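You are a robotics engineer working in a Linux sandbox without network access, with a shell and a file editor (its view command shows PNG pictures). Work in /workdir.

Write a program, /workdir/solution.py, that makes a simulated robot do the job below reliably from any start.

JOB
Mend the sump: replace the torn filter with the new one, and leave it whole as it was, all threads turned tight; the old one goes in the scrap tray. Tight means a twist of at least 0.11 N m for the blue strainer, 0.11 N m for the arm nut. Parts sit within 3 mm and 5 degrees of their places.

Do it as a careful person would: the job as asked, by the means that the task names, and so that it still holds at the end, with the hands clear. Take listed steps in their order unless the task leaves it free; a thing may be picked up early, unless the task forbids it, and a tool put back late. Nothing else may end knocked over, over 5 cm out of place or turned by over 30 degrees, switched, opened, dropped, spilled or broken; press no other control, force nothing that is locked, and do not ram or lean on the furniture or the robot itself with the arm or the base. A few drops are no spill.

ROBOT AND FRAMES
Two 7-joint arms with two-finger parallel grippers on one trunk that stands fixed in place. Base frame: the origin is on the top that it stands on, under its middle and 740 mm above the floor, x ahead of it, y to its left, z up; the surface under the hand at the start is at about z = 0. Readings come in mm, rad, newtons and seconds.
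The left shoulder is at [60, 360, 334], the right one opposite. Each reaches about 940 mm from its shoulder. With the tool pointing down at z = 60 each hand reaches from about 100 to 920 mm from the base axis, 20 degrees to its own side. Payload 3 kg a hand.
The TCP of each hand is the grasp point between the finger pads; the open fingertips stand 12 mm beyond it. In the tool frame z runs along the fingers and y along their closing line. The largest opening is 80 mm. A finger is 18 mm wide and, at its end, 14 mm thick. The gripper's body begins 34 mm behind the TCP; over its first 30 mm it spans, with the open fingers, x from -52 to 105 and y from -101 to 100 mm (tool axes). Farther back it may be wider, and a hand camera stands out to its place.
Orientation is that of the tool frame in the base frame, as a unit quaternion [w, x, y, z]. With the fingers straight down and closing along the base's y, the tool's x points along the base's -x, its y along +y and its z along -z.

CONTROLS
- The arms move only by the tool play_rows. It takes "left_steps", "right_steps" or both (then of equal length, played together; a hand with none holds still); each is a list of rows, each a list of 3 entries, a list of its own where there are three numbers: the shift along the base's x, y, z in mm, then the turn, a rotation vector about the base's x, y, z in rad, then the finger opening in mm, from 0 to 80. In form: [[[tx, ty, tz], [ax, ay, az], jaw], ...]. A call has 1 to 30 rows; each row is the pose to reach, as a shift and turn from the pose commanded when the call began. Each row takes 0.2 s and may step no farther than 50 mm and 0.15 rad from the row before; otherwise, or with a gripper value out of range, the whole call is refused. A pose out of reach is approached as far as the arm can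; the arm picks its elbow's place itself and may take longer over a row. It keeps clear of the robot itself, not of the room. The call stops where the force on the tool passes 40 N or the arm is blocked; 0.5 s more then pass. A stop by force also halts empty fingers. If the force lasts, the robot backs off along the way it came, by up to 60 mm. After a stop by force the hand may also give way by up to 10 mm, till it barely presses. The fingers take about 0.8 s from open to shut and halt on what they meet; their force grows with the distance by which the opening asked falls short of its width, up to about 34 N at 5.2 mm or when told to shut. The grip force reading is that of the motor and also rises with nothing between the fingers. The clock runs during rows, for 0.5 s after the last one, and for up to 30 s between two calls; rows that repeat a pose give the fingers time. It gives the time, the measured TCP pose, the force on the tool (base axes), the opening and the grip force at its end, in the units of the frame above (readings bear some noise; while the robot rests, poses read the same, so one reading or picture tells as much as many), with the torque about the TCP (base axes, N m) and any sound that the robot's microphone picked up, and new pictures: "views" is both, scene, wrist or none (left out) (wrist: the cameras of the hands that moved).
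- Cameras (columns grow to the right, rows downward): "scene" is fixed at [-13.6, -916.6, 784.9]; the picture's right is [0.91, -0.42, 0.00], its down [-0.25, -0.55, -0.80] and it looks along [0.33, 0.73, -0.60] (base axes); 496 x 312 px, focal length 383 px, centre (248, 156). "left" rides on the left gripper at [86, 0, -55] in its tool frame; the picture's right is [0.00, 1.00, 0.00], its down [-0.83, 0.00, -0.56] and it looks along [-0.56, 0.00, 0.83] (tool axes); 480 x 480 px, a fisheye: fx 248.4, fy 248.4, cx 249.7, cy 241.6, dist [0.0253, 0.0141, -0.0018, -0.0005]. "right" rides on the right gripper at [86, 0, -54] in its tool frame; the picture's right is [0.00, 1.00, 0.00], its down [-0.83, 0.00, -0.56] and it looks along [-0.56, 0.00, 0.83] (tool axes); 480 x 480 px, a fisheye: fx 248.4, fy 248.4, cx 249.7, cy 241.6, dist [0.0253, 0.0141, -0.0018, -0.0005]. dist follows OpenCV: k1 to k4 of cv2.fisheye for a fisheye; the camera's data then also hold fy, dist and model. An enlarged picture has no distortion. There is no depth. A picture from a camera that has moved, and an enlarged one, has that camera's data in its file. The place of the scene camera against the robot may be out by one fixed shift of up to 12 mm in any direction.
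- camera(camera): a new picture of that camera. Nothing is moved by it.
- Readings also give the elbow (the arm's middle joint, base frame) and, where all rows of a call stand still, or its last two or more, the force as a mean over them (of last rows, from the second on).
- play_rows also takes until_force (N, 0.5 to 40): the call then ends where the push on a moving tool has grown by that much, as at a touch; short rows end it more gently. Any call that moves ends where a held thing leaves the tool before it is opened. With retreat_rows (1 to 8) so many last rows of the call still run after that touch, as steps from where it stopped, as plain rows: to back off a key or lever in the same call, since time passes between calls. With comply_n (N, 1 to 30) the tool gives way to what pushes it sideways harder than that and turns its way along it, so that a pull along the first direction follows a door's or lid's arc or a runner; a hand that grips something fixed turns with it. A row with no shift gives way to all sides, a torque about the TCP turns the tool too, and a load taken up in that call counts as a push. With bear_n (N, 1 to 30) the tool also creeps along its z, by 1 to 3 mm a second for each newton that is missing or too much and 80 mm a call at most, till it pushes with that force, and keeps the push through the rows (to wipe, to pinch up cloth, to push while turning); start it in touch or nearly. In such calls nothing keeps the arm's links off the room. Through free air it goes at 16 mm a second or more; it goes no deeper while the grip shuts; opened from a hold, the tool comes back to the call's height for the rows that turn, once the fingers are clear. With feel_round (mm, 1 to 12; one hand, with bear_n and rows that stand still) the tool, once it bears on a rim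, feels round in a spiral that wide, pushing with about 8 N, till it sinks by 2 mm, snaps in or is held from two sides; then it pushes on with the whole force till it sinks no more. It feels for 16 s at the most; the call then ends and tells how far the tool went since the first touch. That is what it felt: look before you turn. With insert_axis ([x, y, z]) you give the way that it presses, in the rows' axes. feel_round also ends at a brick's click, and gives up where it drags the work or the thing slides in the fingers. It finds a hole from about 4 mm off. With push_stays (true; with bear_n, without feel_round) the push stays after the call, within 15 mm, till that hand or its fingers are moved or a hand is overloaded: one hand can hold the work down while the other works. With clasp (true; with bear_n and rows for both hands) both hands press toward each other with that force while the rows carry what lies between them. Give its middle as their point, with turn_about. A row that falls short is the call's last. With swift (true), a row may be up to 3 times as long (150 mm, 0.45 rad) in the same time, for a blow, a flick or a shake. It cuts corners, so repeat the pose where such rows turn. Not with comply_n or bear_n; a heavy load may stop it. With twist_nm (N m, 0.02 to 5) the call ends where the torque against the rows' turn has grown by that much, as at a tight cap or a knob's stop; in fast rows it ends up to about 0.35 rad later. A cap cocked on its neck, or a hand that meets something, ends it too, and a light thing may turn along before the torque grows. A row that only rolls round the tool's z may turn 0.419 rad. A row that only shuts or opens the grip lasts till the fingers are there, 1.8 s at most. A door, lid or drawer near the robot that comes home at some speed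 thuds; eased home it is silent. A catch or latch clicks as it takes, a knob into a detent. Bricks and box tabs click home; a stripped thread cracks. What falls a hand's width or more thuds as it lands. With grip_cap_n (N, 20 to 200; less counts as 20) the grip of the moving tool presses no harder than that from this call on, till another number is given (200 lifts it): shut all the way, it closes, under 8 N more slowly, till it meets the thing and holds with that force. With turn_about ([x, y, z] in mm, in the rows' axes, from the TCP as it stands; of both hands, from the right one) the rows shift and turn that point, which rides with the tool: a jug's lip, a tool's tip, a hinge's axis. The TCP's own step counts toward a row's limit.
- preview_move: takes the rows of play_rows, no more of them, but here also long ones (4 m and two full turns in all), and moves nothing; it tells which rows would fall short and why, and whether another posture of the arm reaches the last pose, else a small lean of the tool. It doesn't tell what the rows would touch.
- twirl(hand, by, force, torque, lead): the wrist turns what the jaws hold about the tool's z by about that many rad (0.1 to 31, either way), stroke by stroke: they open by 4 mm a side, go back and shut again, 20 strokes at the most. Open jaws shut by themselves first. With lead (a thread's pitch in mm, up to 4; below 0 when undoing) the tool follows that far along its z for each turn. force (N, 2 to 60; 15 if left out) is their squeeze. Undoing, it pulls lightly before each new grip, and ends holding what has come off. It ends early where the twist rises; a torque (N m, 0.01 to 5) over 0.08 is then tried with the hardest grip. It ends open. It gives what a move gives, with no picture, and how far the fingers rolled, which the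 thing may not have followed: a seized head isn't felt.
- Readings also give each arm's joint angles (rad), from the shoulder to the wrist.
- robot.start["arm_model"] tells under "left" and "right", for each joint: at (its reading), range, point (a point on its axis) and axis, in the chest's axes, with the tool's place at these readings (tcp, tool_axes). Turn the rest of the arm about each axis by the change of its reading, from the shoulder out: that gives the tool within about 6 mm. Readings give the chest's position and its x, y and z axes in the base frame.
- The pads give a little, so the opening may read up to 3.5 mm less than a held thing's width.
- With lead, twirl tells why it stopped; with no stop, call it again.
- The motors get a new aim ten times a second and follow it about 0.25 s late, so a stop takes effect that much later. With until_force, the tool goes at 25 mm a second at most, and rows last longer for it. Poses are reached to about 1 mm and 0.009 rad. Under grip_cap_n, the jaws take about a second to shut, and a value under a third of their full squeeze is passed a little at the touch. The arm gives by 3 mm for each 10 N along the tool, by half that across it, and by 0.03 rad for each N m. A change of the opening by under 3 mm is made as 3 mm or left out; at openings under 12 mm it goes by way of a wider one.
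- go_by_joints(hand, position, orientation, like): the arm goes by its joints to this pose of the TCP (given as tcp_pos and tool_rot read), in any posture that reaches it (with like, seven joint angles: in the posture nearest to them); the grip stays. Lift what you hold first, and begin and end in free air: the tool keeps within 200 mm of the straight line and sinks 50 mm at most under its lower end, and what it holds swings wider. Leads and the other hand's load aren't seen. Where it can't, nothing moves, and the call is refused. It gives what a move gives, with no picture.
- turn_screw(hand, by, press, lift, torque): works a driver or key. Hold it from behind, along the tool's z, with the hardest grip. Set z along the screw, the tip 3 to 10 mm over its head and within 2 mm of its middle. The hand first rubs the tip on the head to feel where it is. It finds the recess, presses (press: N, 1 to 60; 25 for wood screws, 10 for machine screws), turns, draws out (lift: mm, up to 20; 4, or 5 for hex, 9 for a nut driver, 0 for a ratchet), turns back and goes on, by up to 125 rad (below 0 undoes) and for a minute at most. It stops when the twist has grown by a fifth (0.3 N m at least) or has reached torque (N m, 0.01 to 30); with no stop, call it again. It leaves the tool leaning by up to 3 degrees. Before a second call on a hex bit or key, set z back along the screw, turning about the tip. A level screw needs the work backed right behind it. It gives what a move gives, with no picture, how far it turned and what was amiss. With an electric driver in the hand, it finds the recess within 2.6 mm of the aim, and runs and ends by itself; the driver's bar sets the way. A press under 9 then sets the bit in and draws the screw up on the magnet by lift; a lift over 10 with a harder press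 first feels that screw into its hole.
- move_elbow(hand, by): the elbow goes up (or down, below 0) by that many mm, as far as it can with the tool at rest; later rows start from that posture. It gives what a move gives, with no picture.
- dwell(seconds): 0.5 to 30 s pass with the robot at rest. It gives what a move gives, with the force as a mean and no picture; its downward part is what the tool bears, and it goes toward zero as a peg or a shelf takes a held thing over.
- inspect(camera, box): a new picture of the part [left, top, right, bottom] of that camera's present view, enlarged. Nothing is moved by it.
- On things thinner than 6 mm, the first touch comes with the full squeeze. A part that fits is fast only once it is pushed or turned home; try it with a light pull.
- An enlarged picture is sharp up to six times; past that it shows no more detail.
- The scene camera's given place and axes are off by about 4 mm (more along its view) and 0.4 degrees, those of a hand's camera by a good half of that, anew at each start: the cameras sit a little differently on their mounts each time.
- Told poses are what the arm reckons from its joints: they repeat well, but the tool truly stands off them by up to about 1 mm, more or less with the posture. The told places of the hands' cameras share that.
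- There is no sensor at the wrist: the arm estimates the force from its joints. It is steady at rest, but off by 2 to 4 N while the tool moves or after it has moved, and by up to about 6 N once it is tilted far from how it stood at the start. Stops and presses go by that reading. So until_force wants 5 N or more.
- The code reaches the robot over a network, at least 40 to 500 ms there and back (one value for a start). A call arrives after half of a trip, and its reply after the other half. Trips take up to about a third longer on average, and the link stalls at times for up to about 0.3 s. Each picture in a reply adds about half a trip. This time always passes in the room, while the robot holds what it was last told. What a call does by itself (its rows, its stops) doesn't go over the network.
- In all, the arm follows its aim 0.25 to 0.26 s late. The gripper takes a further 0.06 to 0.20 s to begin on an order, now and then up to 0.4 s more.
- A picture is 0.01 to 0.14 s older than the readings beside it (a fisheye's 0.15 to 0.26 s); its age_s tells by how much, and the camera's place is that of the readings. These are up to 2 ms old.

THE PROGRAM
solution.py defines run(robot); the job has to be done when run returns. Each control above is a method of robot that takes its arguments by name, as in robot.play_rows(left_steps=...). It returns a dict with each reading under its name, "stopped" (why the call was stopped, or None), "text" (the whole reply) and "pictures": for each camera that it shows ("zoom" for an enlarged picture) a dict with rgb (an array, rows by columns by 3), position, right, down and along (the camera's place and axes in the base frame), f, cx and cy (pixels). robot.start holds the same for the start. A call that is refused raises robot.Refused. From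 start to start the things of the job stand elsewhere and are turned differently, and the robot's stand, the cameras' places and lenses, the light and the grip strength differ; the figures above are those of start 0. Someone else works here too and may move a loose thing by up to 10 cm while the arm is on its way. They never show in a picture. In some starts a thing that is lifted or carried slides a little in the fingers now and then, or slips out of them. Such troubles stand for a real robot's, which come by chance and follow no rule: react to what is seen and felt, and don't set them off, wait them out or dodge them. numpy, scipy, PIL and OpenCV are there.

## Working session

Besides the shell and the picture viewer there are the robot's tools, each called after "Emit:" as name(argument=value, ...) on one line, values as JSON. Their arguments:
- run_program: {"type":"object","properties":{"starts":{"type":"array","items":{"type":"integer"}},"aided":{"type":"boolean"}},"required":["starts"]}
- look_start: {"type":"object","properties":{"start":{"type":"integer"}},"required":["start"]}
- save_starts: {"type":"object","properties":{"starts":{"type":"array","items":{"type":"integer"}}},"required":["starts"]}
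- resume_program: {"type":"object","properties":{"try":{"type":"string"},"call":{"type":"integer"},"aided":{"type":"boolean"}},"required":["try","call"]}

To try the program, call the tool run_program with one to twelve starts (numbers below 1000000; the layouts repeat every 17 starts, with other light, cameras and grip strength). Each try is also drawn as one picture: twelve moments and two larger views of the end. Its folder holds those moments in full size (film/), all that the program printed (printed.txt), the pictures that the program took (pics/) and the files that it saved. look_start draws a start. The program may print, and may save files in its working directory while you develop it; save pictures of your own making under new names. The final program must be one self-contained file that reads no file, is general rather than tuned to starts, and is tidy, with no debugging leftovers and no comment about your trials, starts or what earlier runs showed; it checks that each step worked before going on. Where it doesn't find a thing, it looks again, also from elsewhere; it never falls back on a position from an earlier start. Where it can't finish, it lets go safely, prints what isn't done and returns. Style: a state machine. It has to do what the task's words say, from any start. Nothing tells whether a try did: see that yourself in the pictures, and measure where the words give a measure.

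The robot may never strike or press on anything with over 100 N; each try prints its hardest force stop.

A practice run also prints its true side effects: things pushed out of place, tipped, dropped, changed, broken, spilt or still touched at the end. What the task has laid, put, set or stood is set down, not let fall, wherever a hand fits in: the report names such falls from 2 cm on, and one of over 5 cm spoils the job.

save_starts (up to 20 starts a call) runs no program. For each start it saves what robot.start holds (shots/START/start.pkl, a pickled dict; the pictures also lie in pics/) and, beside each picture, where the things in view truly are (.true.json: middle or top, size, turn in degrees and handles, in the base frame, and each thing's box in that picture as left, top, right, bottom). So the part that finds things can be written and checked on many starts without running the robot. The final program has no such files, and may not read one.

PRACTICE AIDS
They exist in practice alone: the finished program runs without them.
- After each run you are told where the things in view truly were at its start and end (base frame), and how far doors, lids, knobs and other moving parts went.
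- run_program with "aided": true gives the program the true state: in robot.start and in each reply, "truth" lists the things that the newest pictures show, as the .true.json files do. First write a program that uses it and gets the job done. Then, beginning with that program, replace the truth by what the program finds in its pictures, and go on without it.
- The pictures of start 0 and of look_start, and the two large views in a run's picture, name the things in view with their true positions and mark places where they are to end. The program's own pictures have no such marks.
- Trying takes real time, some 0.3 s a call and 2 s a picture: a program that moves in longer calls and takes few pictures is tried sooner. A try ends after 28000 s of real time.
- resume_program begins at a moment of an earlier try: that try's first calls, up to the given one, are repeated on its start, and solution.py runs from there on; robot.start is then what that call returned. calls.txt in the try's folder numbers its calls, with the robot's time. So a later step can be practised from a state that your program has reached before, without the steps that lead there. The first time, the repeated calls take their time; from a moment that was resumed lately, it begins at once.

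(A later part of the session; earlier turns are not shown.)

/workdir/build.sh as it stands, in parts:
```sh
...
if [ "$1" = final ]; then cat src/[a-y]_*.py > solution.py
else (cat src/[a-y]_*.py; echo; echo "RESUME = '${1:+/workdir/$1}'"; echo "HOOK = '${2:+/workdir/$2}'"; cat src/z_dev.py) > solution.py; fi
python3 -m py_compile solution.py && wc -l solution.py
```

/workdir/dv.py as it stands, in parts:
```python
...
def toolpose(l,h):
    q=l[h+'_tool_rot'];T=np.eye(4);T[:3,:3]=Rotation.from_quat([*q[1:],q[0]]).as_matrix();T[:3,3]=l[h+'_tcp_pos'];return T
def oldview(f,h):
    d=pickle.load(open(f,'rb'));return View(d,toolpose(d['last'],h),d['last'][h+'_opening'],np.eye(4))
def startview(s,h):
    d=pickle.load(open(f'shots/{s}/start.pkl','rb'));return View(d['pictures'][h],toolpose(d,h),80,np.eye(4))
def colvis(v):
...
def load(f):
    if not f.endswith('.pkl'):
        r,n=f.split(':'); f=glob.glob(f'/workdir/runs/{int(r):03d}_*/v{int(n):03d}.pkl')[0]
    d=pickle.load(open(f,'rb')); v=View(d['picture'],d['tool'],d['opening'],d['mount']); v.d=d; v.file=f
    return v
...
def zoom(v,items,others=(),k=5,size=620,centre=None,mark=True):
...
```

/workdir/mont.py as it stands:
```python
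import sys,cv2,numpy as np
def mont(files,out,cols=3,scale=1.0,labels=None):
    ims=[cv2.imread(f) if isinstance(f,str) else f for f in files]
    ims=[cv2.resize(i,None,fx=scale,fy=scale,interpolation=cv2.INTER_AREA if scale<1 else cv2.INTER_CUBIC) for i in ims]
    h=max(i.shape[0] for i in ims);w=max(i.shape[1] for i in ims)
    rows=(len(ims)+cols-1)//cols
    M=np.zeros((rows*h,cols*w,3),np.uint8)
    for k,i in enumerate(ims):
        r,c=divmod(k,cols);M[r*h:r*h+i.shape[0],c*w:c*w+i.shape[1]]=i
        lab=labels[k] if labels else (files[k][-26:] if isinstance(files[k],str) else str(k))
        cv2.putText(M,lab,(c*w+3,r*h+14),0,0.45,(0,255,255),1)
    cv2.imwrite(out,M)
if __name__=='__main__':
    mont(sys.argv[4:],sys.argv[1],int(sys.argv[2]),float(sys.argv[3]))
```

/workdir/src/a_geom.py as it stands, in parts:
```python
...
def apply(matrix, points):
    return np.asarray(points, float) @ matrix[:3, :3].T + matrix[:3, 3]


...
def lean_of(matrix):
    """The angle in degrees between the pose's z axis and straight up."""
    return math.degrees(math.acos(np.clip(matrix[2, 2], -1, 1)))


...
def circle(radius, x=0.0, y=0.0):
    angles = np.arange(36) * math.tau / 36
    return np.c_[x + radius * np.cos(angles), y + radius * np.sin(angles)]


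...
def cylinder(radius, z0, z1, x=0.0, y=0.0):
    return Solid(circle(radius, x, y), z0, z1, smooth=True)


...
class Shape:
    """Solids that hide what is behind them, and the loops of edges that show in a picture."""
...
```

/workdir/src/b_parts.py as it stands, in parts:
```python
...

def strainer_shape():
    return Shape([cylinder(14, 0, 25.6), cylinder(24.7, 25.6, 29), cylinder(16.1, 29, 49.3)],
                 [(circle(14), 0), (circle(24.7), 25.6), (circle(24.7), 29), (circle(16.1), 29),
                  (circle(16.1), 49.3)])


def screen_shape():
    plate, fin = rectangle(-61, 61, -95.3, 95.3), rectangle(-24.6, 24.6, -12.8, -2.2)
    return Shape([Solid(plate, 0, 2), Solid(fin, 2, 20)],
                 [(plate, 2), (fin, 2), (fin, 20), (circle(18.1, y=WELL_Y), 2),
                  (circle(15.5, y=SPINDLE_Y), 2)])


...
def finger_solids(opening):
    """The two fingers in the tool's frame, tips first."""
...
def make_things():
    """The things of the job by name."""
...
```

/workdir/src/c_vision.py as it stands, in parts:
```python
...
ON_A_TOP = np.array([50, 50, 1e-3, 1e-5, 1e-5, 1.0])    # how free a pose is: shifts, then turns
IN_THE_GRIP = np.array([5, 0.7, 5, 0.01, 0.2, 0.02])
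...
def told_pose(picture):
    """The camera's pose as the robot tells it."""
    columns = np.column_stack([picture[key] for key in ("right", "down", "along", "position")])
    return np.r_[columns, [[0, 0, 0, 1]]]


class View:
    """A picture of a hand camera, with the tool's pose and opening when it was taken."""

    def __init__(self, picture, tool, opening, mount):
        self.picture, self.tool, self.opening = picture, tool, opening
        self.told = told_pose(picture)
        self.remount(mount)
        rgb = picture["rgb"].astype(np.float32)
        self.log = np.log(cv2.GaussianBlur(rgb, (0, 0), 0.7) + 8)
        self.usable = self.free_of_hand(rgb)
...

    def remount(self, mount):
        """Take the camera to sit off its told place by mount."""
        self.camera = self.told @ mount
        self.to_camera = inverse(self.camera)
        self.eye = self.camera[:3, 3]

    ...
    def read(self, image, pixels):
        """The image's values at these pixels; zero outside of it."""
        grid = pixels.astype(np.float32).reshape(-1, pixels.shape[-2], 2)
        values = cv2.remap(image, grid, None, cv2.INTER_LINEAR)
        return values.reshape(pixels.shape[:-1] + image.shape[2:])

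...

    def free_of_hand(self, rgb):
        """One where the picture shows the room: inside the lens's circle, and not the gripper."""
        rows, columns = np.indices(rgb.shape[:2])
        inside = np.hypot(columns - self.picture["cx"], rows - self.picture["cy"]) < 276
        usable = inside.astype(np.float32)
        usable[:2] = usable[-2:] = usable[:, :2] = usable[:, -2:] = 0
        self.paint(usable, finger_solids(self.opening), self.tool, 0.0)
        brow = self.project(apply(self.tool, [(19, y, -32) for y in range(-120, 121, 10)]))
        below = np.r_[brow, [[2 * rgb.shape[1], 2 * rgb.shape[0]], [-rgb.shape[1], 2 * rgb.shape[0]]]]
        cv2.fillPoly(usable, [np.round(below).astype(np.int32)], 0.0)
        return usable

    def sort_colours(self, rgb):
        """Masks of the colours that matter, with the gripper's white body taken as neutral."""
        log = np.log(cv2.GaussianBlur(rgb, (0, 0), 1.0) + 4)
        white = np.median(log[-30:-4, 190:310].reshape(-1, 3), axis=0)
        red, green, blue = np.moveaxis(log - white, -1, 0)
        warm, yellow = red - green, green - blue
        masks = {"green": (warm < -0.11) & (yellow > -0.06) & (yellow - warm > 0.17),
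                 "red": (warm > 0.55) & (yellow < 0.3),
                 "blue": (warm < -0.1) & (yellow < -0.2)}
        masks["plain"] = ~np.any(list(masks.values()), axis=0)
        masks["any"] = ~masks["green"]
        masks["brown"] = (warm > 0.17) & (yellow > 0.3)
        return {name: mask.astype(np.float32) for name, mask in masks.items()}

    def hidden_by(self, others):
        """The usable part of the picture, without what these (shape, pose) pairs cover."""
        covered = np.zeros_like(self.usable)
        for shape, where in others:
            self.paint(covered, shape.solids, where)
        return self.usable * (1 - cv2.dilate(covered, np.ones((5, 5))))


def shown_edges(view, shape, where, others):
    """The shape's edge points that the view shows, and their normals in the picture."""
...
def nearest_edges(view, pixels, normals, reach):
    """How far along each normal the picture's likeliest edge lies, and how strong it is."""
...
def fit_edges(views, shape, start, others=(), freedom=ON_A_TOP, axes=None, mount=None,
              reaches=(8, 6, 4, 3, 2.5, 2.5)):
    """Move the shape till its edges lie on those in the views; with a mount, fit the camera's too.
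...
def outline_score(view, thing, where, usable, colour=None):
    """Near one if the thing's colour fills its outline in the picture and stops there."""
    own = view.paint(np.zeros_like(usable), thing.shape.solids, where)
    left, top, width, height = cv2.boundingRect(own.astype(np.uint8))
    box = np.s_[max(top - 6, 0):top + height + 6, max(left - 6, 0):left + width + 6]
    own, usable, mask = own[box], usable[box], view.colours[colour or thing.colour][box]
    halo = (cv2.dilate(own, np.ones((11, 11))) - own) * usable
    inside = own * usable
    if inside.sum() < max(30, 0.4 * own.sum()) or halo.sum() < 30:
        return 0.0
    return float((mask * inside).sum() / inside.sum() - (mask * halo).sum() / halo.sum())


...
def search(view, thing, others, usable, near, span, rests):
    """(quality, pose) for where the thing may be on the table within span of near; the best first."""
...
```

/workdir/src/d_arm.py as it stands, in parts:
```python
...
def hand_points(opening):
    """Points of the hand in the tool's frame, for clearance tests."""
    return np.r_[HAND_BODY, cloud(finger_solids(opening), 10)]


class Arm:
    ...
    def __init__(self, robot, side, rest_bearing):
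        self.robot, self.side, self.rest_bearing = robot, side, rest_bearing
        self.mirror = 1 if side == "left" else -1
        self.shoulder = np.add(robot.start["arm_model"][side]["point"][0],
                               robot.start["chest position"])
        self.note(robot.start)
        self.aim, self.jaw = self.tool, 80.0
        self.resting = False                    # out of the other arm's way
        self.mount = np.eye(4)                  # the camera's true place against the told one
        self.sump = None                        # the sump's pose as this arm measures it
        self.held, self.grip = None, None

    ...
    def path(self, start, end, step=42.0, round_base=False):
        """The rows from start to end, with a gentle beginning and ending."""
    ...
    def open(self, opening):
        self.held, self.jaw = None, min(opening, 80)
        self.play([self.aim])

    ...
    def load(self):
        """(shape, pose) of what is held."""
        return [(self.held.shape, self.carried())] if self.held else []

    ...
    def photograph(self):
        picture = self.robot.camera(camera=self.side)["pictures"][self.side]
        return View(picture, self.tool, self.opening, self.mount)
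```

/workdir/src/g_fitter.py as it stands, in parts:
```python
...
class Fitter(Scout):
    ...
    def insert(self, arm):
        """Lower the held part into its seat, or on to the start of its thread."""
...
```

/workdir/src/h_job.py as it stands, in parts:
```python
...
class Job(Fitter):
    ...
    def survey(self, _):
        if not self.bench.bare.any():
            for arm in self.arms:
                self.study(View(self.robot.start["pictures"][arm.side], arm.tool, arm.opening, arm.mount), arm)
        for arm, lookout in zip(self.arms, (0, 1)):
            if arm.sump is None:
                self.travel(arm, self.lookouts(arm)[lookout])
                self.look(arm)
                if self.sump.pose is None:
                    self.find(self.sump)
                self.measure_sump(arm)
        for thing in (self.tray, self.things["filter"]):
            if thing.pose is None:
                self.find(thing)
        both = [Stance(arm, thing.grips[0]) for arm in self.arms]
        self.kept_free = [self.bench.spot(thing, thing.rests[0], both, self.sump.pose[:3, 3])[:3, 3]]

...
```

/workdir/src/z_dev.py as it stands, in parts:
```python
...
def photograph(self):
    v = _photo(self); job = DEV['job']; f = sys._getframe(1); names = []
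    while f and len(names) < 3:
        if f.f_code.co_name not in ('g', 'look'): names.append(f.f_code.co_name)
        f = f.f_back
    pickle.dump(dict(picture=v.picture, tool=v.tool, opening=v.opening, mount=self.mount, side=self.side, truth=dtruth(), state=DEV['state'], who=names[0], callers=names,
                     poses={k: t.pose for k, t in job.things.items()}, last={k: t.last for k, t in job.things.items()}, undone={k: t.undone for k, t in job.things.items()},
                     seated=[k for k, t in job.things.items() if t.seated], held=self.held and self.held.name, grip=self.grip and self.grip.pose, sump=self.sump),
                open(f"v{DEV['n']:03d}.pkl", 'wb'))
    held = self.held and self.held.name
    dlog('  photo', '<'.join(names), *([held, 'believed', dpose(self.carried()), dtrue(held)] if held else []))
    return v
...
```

View /tmp/m.png

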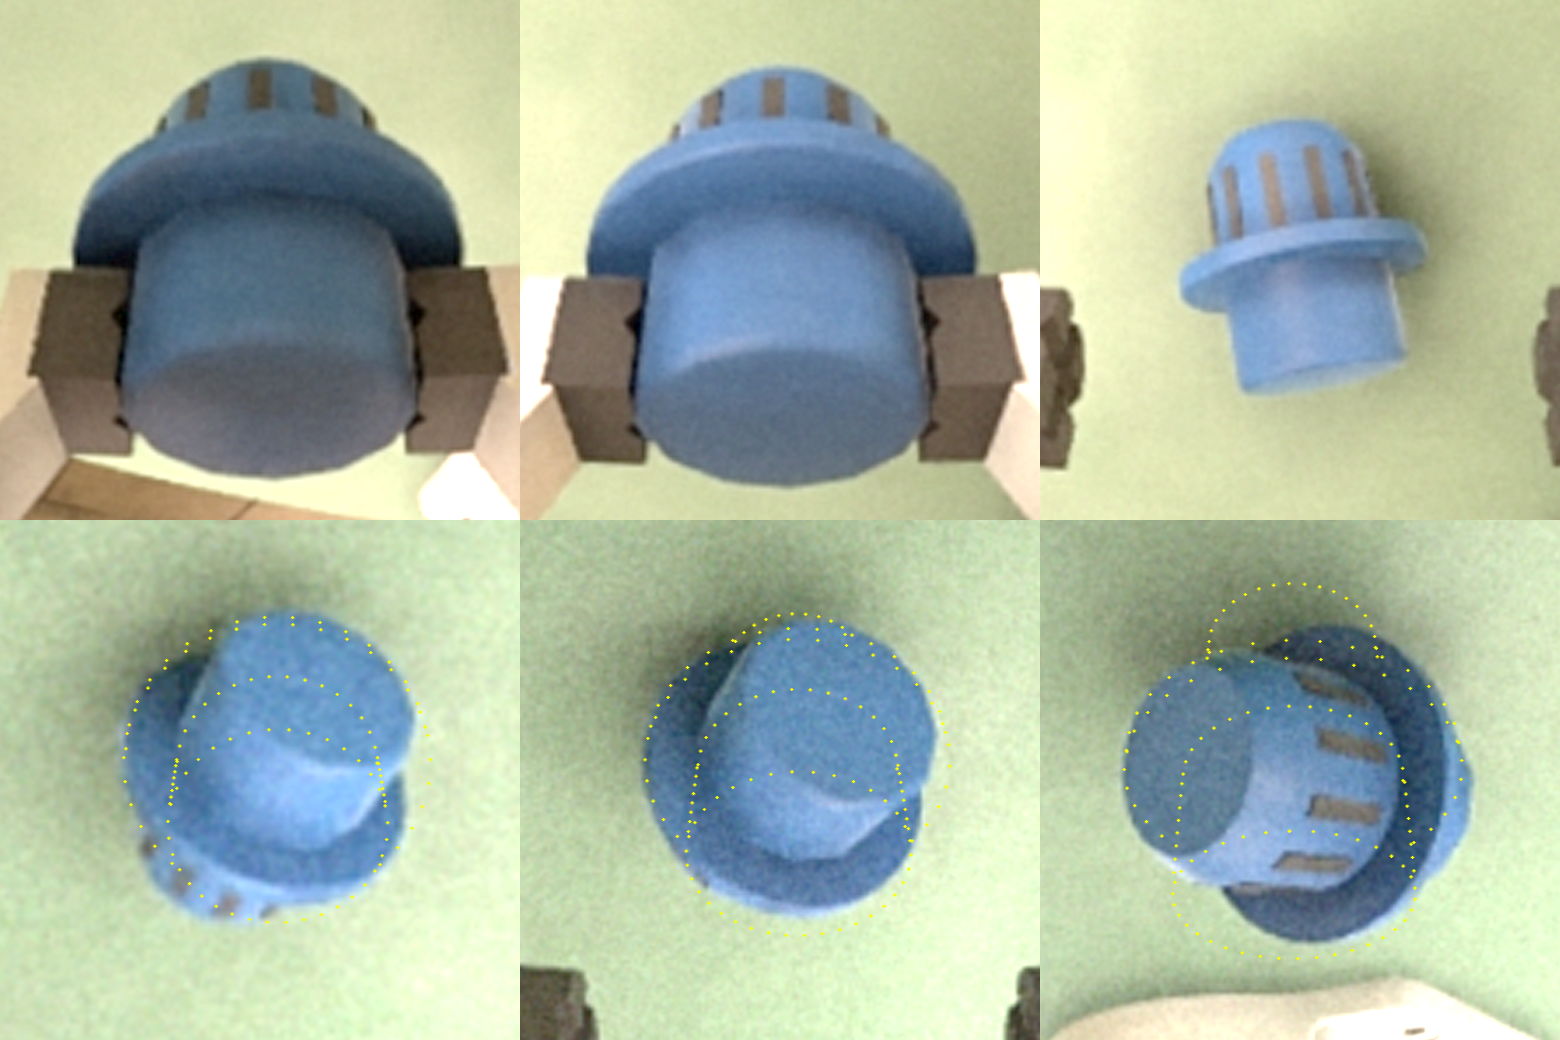

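```bash
cd /workdir && python3 - <<'E'
p='src/c_vision.py'; s=open(p).read()
old=s[s.index('class View:'):s.index('    def remount')]
new='''def white_of(picture):
    """The log colour of the gripper's white body, which every picture shows at its foot."""
    return np.median(np.log(picture["rgb"][-30:-4, 190:310].reshape(-1, 3) + 4.0), axis=0)


class View:
    """A picture that this arm's camera has just taken."""

    def __init__(self, picture, arm):
        self.picture, self.tool = picture, arm.tool
        self.told = told_pose(picture)
        self.remount(arm.mount)
        rgb = picture["rgb"].astype(np.float32)
        self.log = np.log(cv2.GaussianBlur(rgb, (0, 0), 0.7) + 8)
        self.usable = self.free_of_hand(rgb, arm.opening)
        self.colours = colour_masks(rgb, arm.white)

'''
s=s.replace(old,new)
s=s.replace('def free_of_hand(self, rgb):','def free_of_hand(self, rgb, opening):').replace('finger_solids(self.opening)','finger_solids(opening)')
old=s[s.index('    def sort_colours'):s.index('    def hidden_by')]
s=s.replace(old,'')
s=s.replace('''class View:
''','''def colour_masks(rgb, white):
    """Masks of the colours that matter."""
    red, green, blue = np.moveaxis(np.log(cv2.GaussianBlur(rgb, (0, 0), 1.0) + 4) - white, -1, 0)
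    warm, yellow = red - green, green - blue
    masks = {"green": (warm < -0.115) & (yellow > -0.03) & (yellow - warm > 0.19),
             "red": (warm > 0.55) & (yellow < 0.35),
             "blue": (warm < -0.1) & (yellow < -0.15)}
    masks["plain"] = ~np.any(list(masks.values()), axis=0)
    masks["any"] = ~masks["green"]
    masks["brown"] = (warm > 0.2) & (yellow > 0.38)
    return {name: mask.astype(np.float32) for name, mask in masks.items()}


class View:
''')
s=s.replace('''    box = np.s_[max(top - 6, 0):top + height + 6, max(left - 6, 0):left + width + 6]''','''    box = np.s_[max(top - 8, 0):top + height + 8, max(left - 8, 0):left + width + 8]''')
s=s.replace("halo = (cv2.dilate(own, np.ones((11, 11))) - own) * usable","halo = (cv2.dilate(own, np.ones((13, 13))) - cv2.dilate(own, np.ones((3, 3)))) * usable")
open(p,'w').write(s)
p='src/d_arm.py'; s=open(p).read()
s=s.replace("        return View(picture, self.tool, self.opening, self.mount)","        return View(picture, self)")
s=s.replace("""        self.sump = None  ""","""        self.white = white_of(robot.start["pictures"][side])
        self.sump = None  """)
open(p,'w').write(s)
p='src/h_job.py'; s=open(p).read()
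s=s.replace('View(self.robot.start["pictures"][arm.side], arm.tool, arm.opening, arm.mount)','View(self.robot.start["pictures"][arm.side], arm)')
open(p,'w').write(s)
p='src/z_dev.py'; s=open(p).read()
s=s.replace("opening=v.opening,","opening=self.opening, white=self.white,")
open(p,'w').write(s)
p='dv.py'; s=open(p).read()
s=s.replace("def oldview","""from types import SimpleNamespace as NS
_w={}
def whitefor(f,side):
    import os; r=os.path.dirname(f)
    if (r,side) not in _w:
        for g in sorted(glob.glob(r+'/v*.pkl')):
            d=pickle.load(open(g,'rb'))
            if d['side']==side: _w[r,side]=white_of(d['picture']); break
    return _w[r,side]
def oldview""")
s=s.replace("return View(d['pictures'][h],toolpose(d,h),80,np.eye(4))","return View(d['pictures'][h],NS(tool=toolpose(d,h),opening=80,mount=np.eye(4),white=white_of(d['pictures'][h])))")
s=s.replace("v=View(d['picture'],d['tool'],d['opening'],d['mount'])","v=View(d['picture'],NS(tool=d['tool'],opening=d['opening'],mount=d['mount'],white=d['white'] if 'white' in d else whitefor(f,d['side'])))")
open(p,'w').write(s)
E
python3 - <<'E'
import sys; sys.path.insert(0,'/workdir')
from dv import *
T=make_things(); th=T['blue strainer']; ims=[]
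for n in (213,352,355,374,385,404):
    v=load(f'runs/025_start40/v{n}.pkl'); t=v.d['truth']['blue strainer']
    r=search(v,th,[],v.usable,t['centre'],60,th.rests)
    print(n,t['centre'],t['tilt'],[(round(q,2),round(lean_of(w)),apply(w,th.middle).round(1)) for q,w in r[:8:2]])
    ims.append(zoom(v,[(th.shape,r[0][1])],k=4.5,size=520))
cv2.imwrite('/tmp/m.png',np.vstack([np.hstack(ims[i:i+3]) for i in range(0,len(ims),3)]))
# white of the start pictures against the table
for s in (0,3,5,8,11,40,41,42,43,50,55):
  for h in ('left','right'):
    v=startview(s,h); rgb=v.picture['rgb'].astype(np.float32); L=np.log(cv2.GaussianBlur(rgb,(0,0),1)+4)-white_of(v.picture); g=(v.colours['green']*v.usable)>0
    print(s,h[0],'%.2f %.2f'%(np.median((L[...,0]-L[...,1])[g]),np.median((L[...,1]-L[...,2])[g])),end=' | ')
E
```

```text
213 [168.0, 149.0, 23.0] 67 [(1.62, 67, array([168.3, 149.2,  22.5]))]
352 [168.0, 149.0, 23.0] 67 [(1.44, 180, array([168.3, 144.6,  24.6])), (1.34, 0, array([168.7, 142.6,  24.6])), (1.25, 67, array([167.7, 147.7,  22.5]))]
355 [168.0, 149.0, 23.0] 67 [(1.54, 113, array([169. , 144.2,  24.5])), (1.38, 113, array([168.5, 144.3,  24.5]))]
374 [156.0, 187.0, 25.0] 113 [(1.49, 113, array([154.9, 187.1,  24.5])), (1.26, 67, array([152.3, 189.2,  22.5]))]
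385 [156.0, 187.0, 25.0] 113 [(1.53, 113, array([155. , 186.8,  24.5]))]
404 [156.0, 193.0, 25.0] 113 [(1.4, 113, array([155.8, 192.4,  24.5]))]
0 l -0.19 0.16 | 0 r -0.20 0.17 | 3 l -0.19 0.17 | 3 r -0.21 0.16 | 5 l -0.19 0.16 | 5 r -0.21 0.17 | 8 l -0.19 0.17 | 8 r -0.20 0.18 | 11 l -0.19 0.17 | 11 r -0.20 0.18 | 40 l -0.18 0.17 | 40 r -0.20 0.18 | 41 l -0.20 0.17 | 41 r -0.20 0.16 | 42 l -0.20 0.16 | 42 r -0.20 0.19 | 43 l -0.19 0.15 | 43 r -0.19 0.17 | 50 l -0.19 0.15 | 50 r -0.19 0.17 | 55 l -0.18 0.18 | 55 r -0.18 0.19 | 
```

View /tmp/m.png

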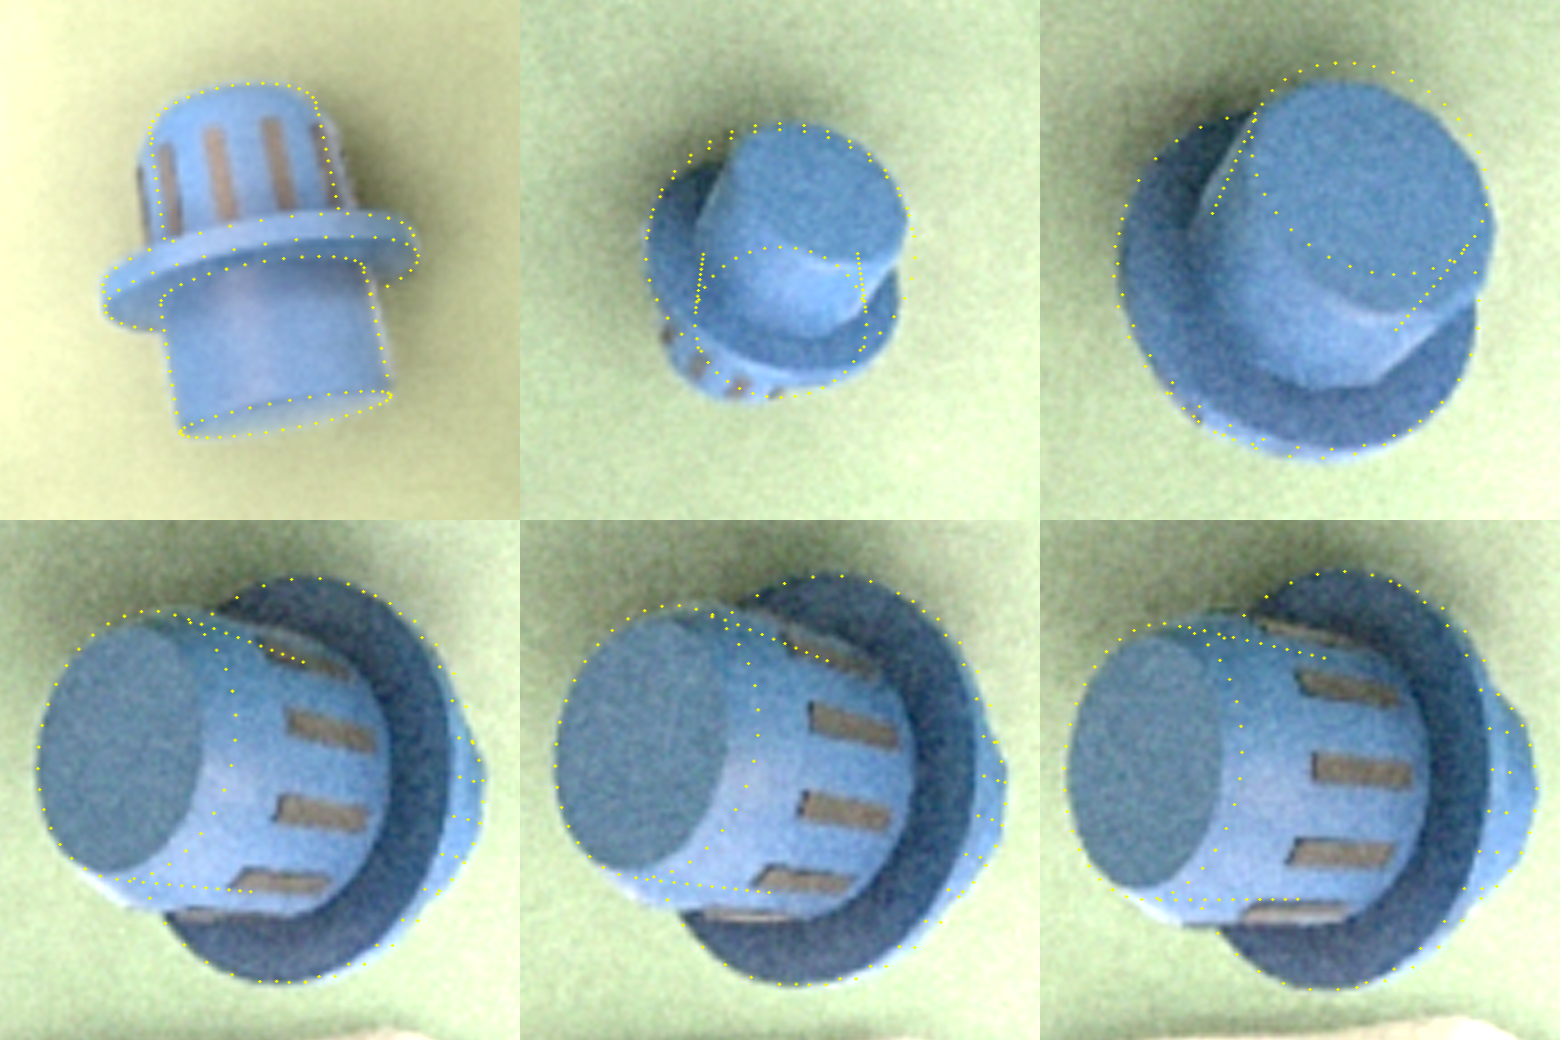

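```bash
cd /workdir && cat > fit2.py <<'E'
from dv import *
T=make_things(); th=T['blue strainer']
def shape(p):
    rf,zs,rb,r1,z1,z2,rk,z3,rm=p
    return Shape([cylinder(rm,0,min(zs,5.9)),cylinder(rb,zs,z1),cylinder(r1,z1,z2),cylinder(rk,z2,z3)],
       [(circle(rf),0),(circle(r1),z1),(circle(r1),z2),(circle(rk),z2),(circle(rk),z3),(circle(rb),z1)])
data=[]
v=load('runs/025_start40/v213.pkl'); w67=search(v,th,[],v.usable,[168,149],60,th.rests[1:2])[0][1]
for n in (213,222,229,352,355):
    try: data.append((load(f'runs/025_start40/v{n}.pkl'),w67,np.array([5,5,1,.01,.01,.2]),None))
    except Exception as e: print(e)
for n in (363,371,374,382,385,393,401,404):
    v=load(f'runs/025_start40/v{n}.pkl'); r=search(v,th,[],v.usable,v.d['truth']['blue strainer']['centre'],60,th.rests[2:3])
    if r: data.append((v,r[0][1],np.array([5,5,1,.01,.01,.2]),None))
k=0
for f in sorted(glob.glob('runs/025_start3[4-9]/v*.pkl')+glob.glob('runs/025_start4[13]/v*.pkl')):
    d=pickle.load(open(f,'rb'))
    if d['state']!='TAKE_OFF blue strainer': continue
    v=load(f)
    if d['held']: data.append((v,v.tool@d['grip'],np.array([2,.7,2,.01,.02,.02]),v.tool))
    else: data.append((v,d['poses']['blue strainer'],ON_A_TOP,None))
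print(len(data))
def score(p,keep=False):
    S=shape(p); out=[]
    for i,(v,w,fr,ax) in enumerate(data):
        w2,sh,_=fit_edges([v],S,w,(),fr,ax,reaches=(5,3,2.5))
        pts,px,n=shown_edges(v,S,w2,()); off,st=nearest_edges(v,px,n,2.5)
        out.append(np.mean(np.exp(-off**2/1.0)*np.minimum(st/.06,1)) if not keep else sh)
        if keep: data[i]=(v,w2,fr,ax)
    return np.array(out)
p=np.array([12.7,9,17.2,24.7,25.6,29,16.1,49.3,13.5]); print(score(p,True).round(2)); best=score(p).mean()
for step in (.8,.4,.2):
    for i in range(len(p)-1):
        for sg in (1,-1):
            while True:
                q=p.copy(); q[i]+=sg*step*(3 if i==1 else 1); s=score(q).mean()
                if s>best+2e-4: best,p=s,q
                else: break
    print(p.round(1),best,score(p,True).round(2),flush=True)
ims=[zoom(v,[(shape(p),w)],k=4.2,size=520) for v,w,_,_ in [data[i] for i in (0,3,4,7,13,14)]]
cv2.imwrite('/tmp/m.png',np.vstack([np.hstack(ims[i:i+3]) for i in range(0,len(ims),3)]))
E
time python3 fit2.py
```

```text
26
[0.74 0.88 0.84 0.79 0.64 0.89 0.86 0.54 0.89 0.92 0.76 0.69 0.68 0.86
 0.67 0.81 0.64 0.81 0.76 0.74 0.68 0.88 0.65 0.88 0.68 0.71]
[12.7 11.4 17.2 24.7 25.6 29.8 16.1 49.3 13.5] 0.6843608277125267 [0.83 0.87 0.82 0.81 0.6  0.87 0.88 0.53 0.88 0.93 0.69 0.69 0.76 0.87
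 0.75 0.79 0.75 0.79 0.85 0.76 0.73 0.89 0.73 0.87 0.69 0.67]
[13.1 10.2 17.2 24.7 25.6 29.4 16.1 49.3 13.5] 0.6871672414768406 [0.82 0.89 0.88 0.85 0.64 0.88 0.85 0.51 0.89 0.93 0.74 0.72 0.77 0.85
 0.75 0.76 0.76 0.79 0.85 0.78 0.67 0.89 0.62 0.88 0.7  0.73]
[13.1 12.  17.2 24.9 25.8 29.4 16.3 49.3 13.5] 0.6975056529492222 [0.79 0.91 0.87 0.83 0.71 0.88 0.89 0.51 0.86 0.92 0.75 0.72 0.77 0.88
 0.8  0.75 0.74 0.81 0.86 0.76 0.68 0.91 0.66 0.88 0.65 0.72]
real	0m12.063s
user	0m11.852s
sys	0m0.206s
```

View /tmp/m.png

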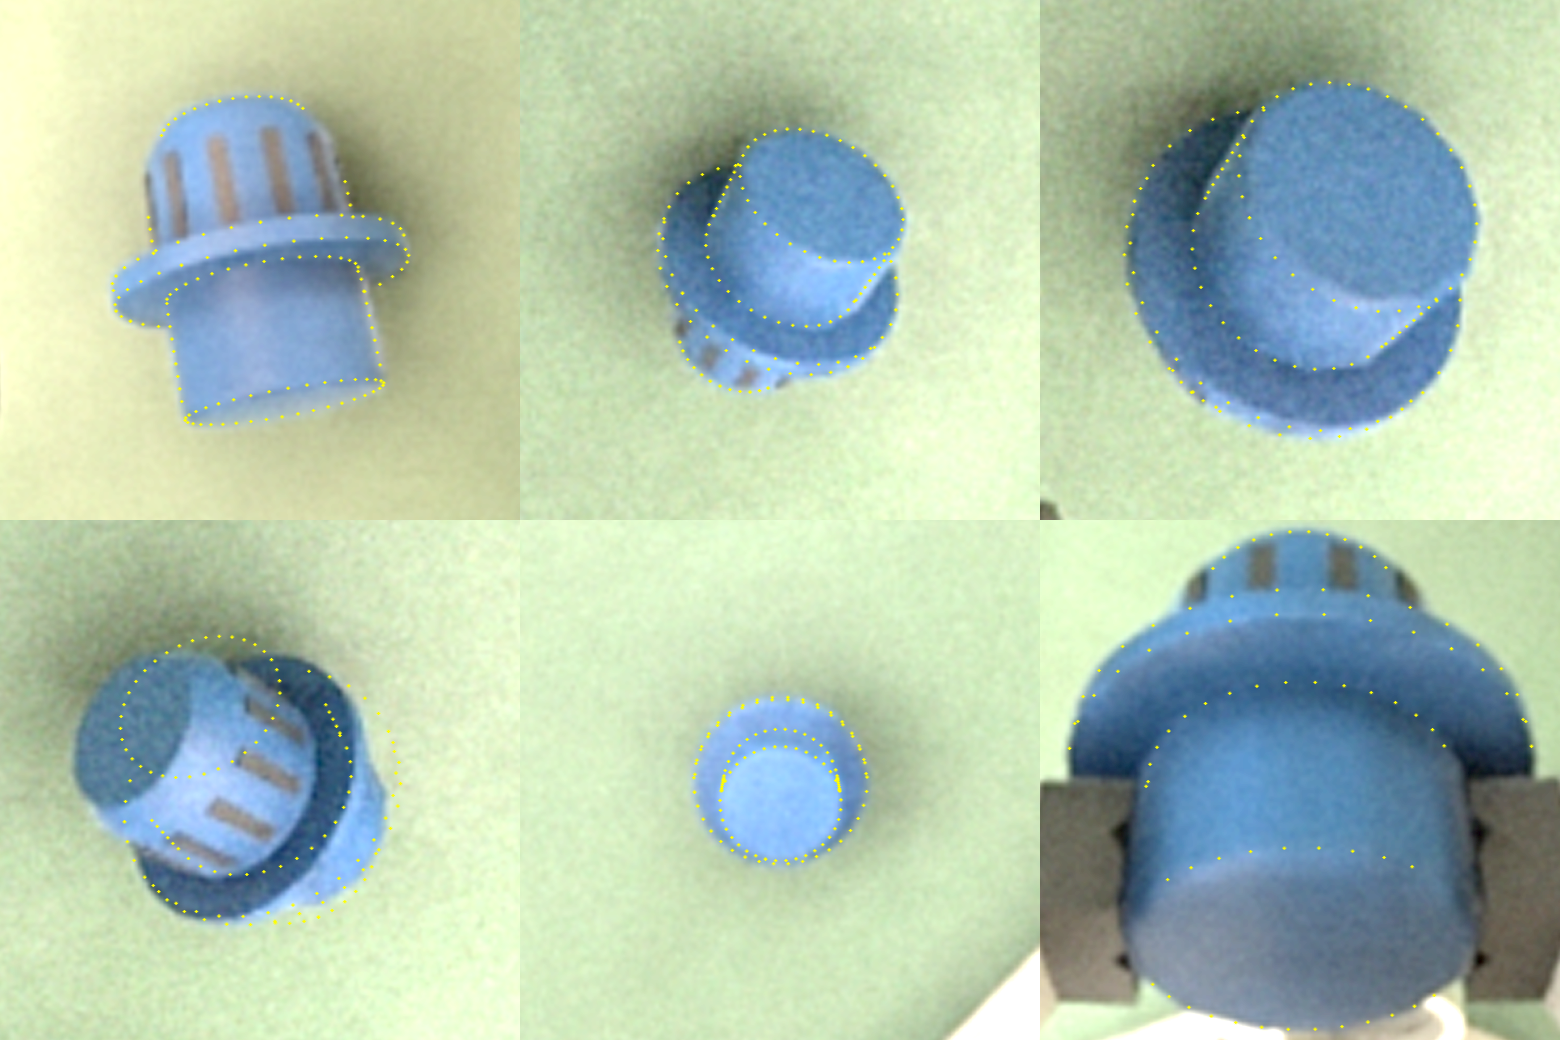

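```bash
cd /workdir && python3 - <<'E'
p='src/b_parts.py'; s=open(p).read()
old=s[s.index('def strainer_shape'):s.index('def screen_shape')]
s=s.replace(old,'''def strainer_shape():
    basket = [cylinder(13.3, 0, 5), cylinder(15.5, 5, 10), cylinder(17.2, 10, 25.8)]
    rings = ((13.1, 0), (17.2, 25.8), (24.9, 25.8), (24.9, 29.4), (16.3, 29.4), (16.3, 49.3))
    return Shape(basket + [cylinder(24.9, 25.8, 29.4), cylinder(16.3, 29.4, 49.3)],
                 [(circle(radius), z) for radius, z in rings])


''')
open(p,'w').write(s)
E
cat > ev_hand.py <<'E'
from dv import *
T=make_things()
rows=[]
for f in sorted(sum([glob.glob(f'runs/{r}_*/v*.pkl') for r in sys.argv[1:]],[])):
    d=pickle.load(open(f,'rb'))
    if not d['held'] or d['held'] not in d['truth']: continue
    v=load(f); th=T[d['held']]; st=v.tool@d['grip']; t=d['truth'][d['held']]
    r=[]
    for reaches in ((5,4,3,2.5),(14,10,8,6,4,3,2.5)):
        w,sh,_=fit_edges([v],th.shape,st,(),IN_THE_GRIP,v.tool,reaches=reaches)
        r+=[sh,np.linalg.norm((apply(w,th.middle)-t['centre'])[:2]),(apply(w,th.middle)-t['centre'])[2],lean_of(w)-t['tilt']]
    e=apply(st,th.middle)-t['centre']
    rows.append((th.name,f[5:],*r,np.hypot(*e[:2]),e[2],t['tilt']-lean_of(st),d['callers'][1]))
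for n in T:
    r=[x for x in rows if x[0]==n]
    if not r: continue
    a=np.array([x[2:13] for x in r]); P=lambda k,q:np.percentile(a[:,k],q).round(2)
    print(n,len(r),'\n near share',P(0,[0,10,50]),'xy',P(1,[50,100]),'z',P(2,[0,50,100]),'lean',P(3,[0,50,100]),'\n far  share',P(4,[0,10,50]),'xy',P(5,[50,100]),'z',P(6,[0,50,100]),'lean',P(7,[0,50,100]))
    for x in r:
        if min(x[2],x[6])<.62 or x[10]>2.2 or abs(x[11])>2.2 or abs(x[12])>2.5 or abs(x[9])>3: print('    ',x[1],'near %.2f %.1f %.1f %.1f far %.2f %.1f %.1f %.1f | belief off xy %.1f z %.1f lean %.1f %s'%x[2:])
E
python3 ev_hand.py 024 025
```

```text
arm nut 36 
 near share [0.29 0.77 0.83] xy [0.66 2.85] z [-1.81 -0.54  1.55] lean [-0.73  0.66 11.98] 
 far  share [0.38 0.77 0.83] xy [0.68 6.67] z [-1.77 -0.63  0.25] lean [-0.73  0.67 21.5 ]
     025_start32/v136.pkl near 0.29 0.5 1.5 12.0 far 0.38 6.7 -1.0 21.5 | belief off xy 0.6 z -0.8 lean -1.0 set_down
     025_start34/v433.pkl near 0.45 2.8 0.7 0.3 far 0.88 0.7 -0.4 0.2 | belief off xy 1.4 z 2.2 lean -0.1 line_up
spray arm 38 
 near share [0.61 0.65 0.71] xy [1.03 2.93] z [-0.71  0.01  2.84] lean [0.15 0.78 1.54] 
 far  share [0.55 0.64 0.71] xy [1.21 2.9 ] z [-0.84 -0.03  3.92] lean [0.03 0.84 1.63]
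     024_start23/v154.pkl near 0.70 0.6 -0.3 0.4 far 0.55 0.3 -0.5 0.5 | belief off xy 0.9 z -0.7 lean -0.2 set_down
     025_start32/v155.pkl near 0.61 2.9 2.8 0.6 far 0.70 2.9 3.9 1.6 | belief off xy 1.8 z -0.0 lean -0.0 set_down
     025_start36/v153.pkl near 0.69 1.8 -0.4 0.6 far 0.62 1.7 -0.8 0.5 | belief off xy 1.2 z -0.0 lean -0.2 set_down
     025_start36/v409.pkl near 0.70 1.4 -0.2 0.8 far 0.57 1.5 -0.4 0.0 | belief off xy 0.8 z 0.1 lean -0.1 fetch
blue strainer 41 
 near share [0.35 0.63 0.75] xy [0.8  8.76] z [-8.82 -0.88  7.27] lean [-40.19   0.59   5.41] 
 far  share [0.42 0.66 0.75] xy [0.81 8.95] z [-2.07 -0.87 11.42] lean [-40.17   0.76   2.37]
     024_start23/v191.pkl near 0.44 1.7 5.7 0.7 far 0.71 0.3 -1.2 1.0 | belief off xy 0.4 z 6.6 lean -0.1 set_down
     024_start25/v200.pkl near 0.58 1.6 2.8 5.4 far 0.76 0.6 -1.1 1.2 | belief off xy 1.3 z 3.7 lean -0.3 set_down
     025_start32/v192.pkl near 0.35 0.3 7.3 0.3 far 0.42 9.0 11.4 0.9 | belief off xy 1.1 z 5.7 lean -0.3 set_down
     025_start34/v358.pkl near 0.76 2.0 -0.5 0.1 far 0.75 2.0 -0.5 0.1 | belief off xy 2.3 z -0.1 lean 0.0 fetch
     025_start40/v201.pkl near 0.61 8.8 -8.8 -39.9 far 0.57 5.6 -1.7 -40.2 | belief off xy 8.5 z -8.5 lean 40.5 set_down
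     025_start40/v205.pkl near 0.63 5.1 -0.9 -40.2 far 0.63 5.0 -0.7 -40.1 | belief off xy 5.5 z -0.9 lean 40.5 set_down
     025_start41/v376.pkl near 0.69 0.4 -1.5 -0.5 far 0.69 0.4 -1.5 -0.5 | belief off xy 1.1 z -1.1 lean 2.8 set_down
steel screen 39 
 near share [0.39 0.77 0.83] xy [0.84 2.33] z [-1.07 -0.28  6.67] lean [-0.95  0.25  0.7 ] 
 far  share [0.72 0.78 0.83] xy [0.84 2.34] z [-1.07 -0.26  3.17] lean [-0.65  0.25  0.7 ]
     024_start25/v221.pkl near 0.82 0.8 0.5 -0.6 far 0.83 0.8 0.5 -0.6 | belief off xy 0.9 z 4.7 lean 1.9 set_down
     025_start34/v212.pkl near 0.44 1.5 6.7 -1.0 far 0.82 0.8 -0.3 -0.7 | belief off xy 0.5 z 5.6 lean 1.8 set_down
     025_start35/v343.pkl near 0.39 1.1 6.2 -0.2 far 0.85 1.3 -0.2 -0.2 | belief off xy 1.7 z 5.2 lean 1.0 line_up
torn filter 56 
 near share [0.54 0.72 0.79] xy [0.83 7.59] z [-4.48 -1.29  1.88] lean [-0.35  0.48  1.7 ] 
 far  share [0.66 0.73 0.8 ] xy [0.84 4.93] z [-2.05 -1.29  1.89] lean [-0.51  0.45  3.84]
     025_start32/v261.pkl near 0.54 7.6 -4.5 0.7 far 0.72 4.9 -0.4 3.4 | belief off xy 4.0 z -0.6 lean -0.2 fetch
     025_start32/v265.pkl near 0.93 3.4 1.9 0.8 far 0.94 3.4 1.9 0.8 | belief off xy 4.4 z -0.5 lean -0.2 scrap
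     025_start32/v268.pkl near 0.59 4.6 0.2 1.7 far 0.74 4.2 0.6 3.8 | belief off xy 4.3 z 0.1 lean -0.2 set_down
     025_start34/v233.pkl near 0.63 0.4 -1.3 0.4 far 0.81 1.0 -1.6 3.0 | belief off xy 1.1 z 0.5 lean -0.2 set_down
     025_start37/v225.pkl near 0.74 0.7 -1.6 0.3 far 0.83 1.6 -1.7 3.4 | belief off xy 1.1 z 0.1 lean -0.2 set_down
     025_start37/v248.pkl near 0.79 1.3 -2.0 0.5 far 0.84 2.3 -2.1 3.1 | belief off xy 0.7 z -0.3 lean -0.1 fetch
     025_start40/v286.pkl near 0.74 0.5 -0.8 0.7 far 0.87 1.1 -0.9 3.2 | belief off xy 0.8 z 0.0 lean -0.1 scrap
filter 41 
 near share [0.6  0.72 0.83] xy [0.8  1.79] z [-1.99 -1.09  2.64] lean [0.03 0.44 1.5 ] 
 far  share [0.66 0.73 0.82] xy [0.79 1.75] z [-1.98 -1.13  0.7 ] lean [0.09 0.4  3.53]
     024_start25/v316.pkl near 0.60 1.2 2.6 1.3 far 0.66 0.8 -1.0 3.5 | belief off xy 0.9 z 4.5 lean -0.1 line_up
     025_start35/v316.pkl near 0.65 0.1 0.9 0.7 far 0.73 0.3 -1.7 3.5 | belief off xy 0.9 z 2.1 lean -0.1 line_up
```

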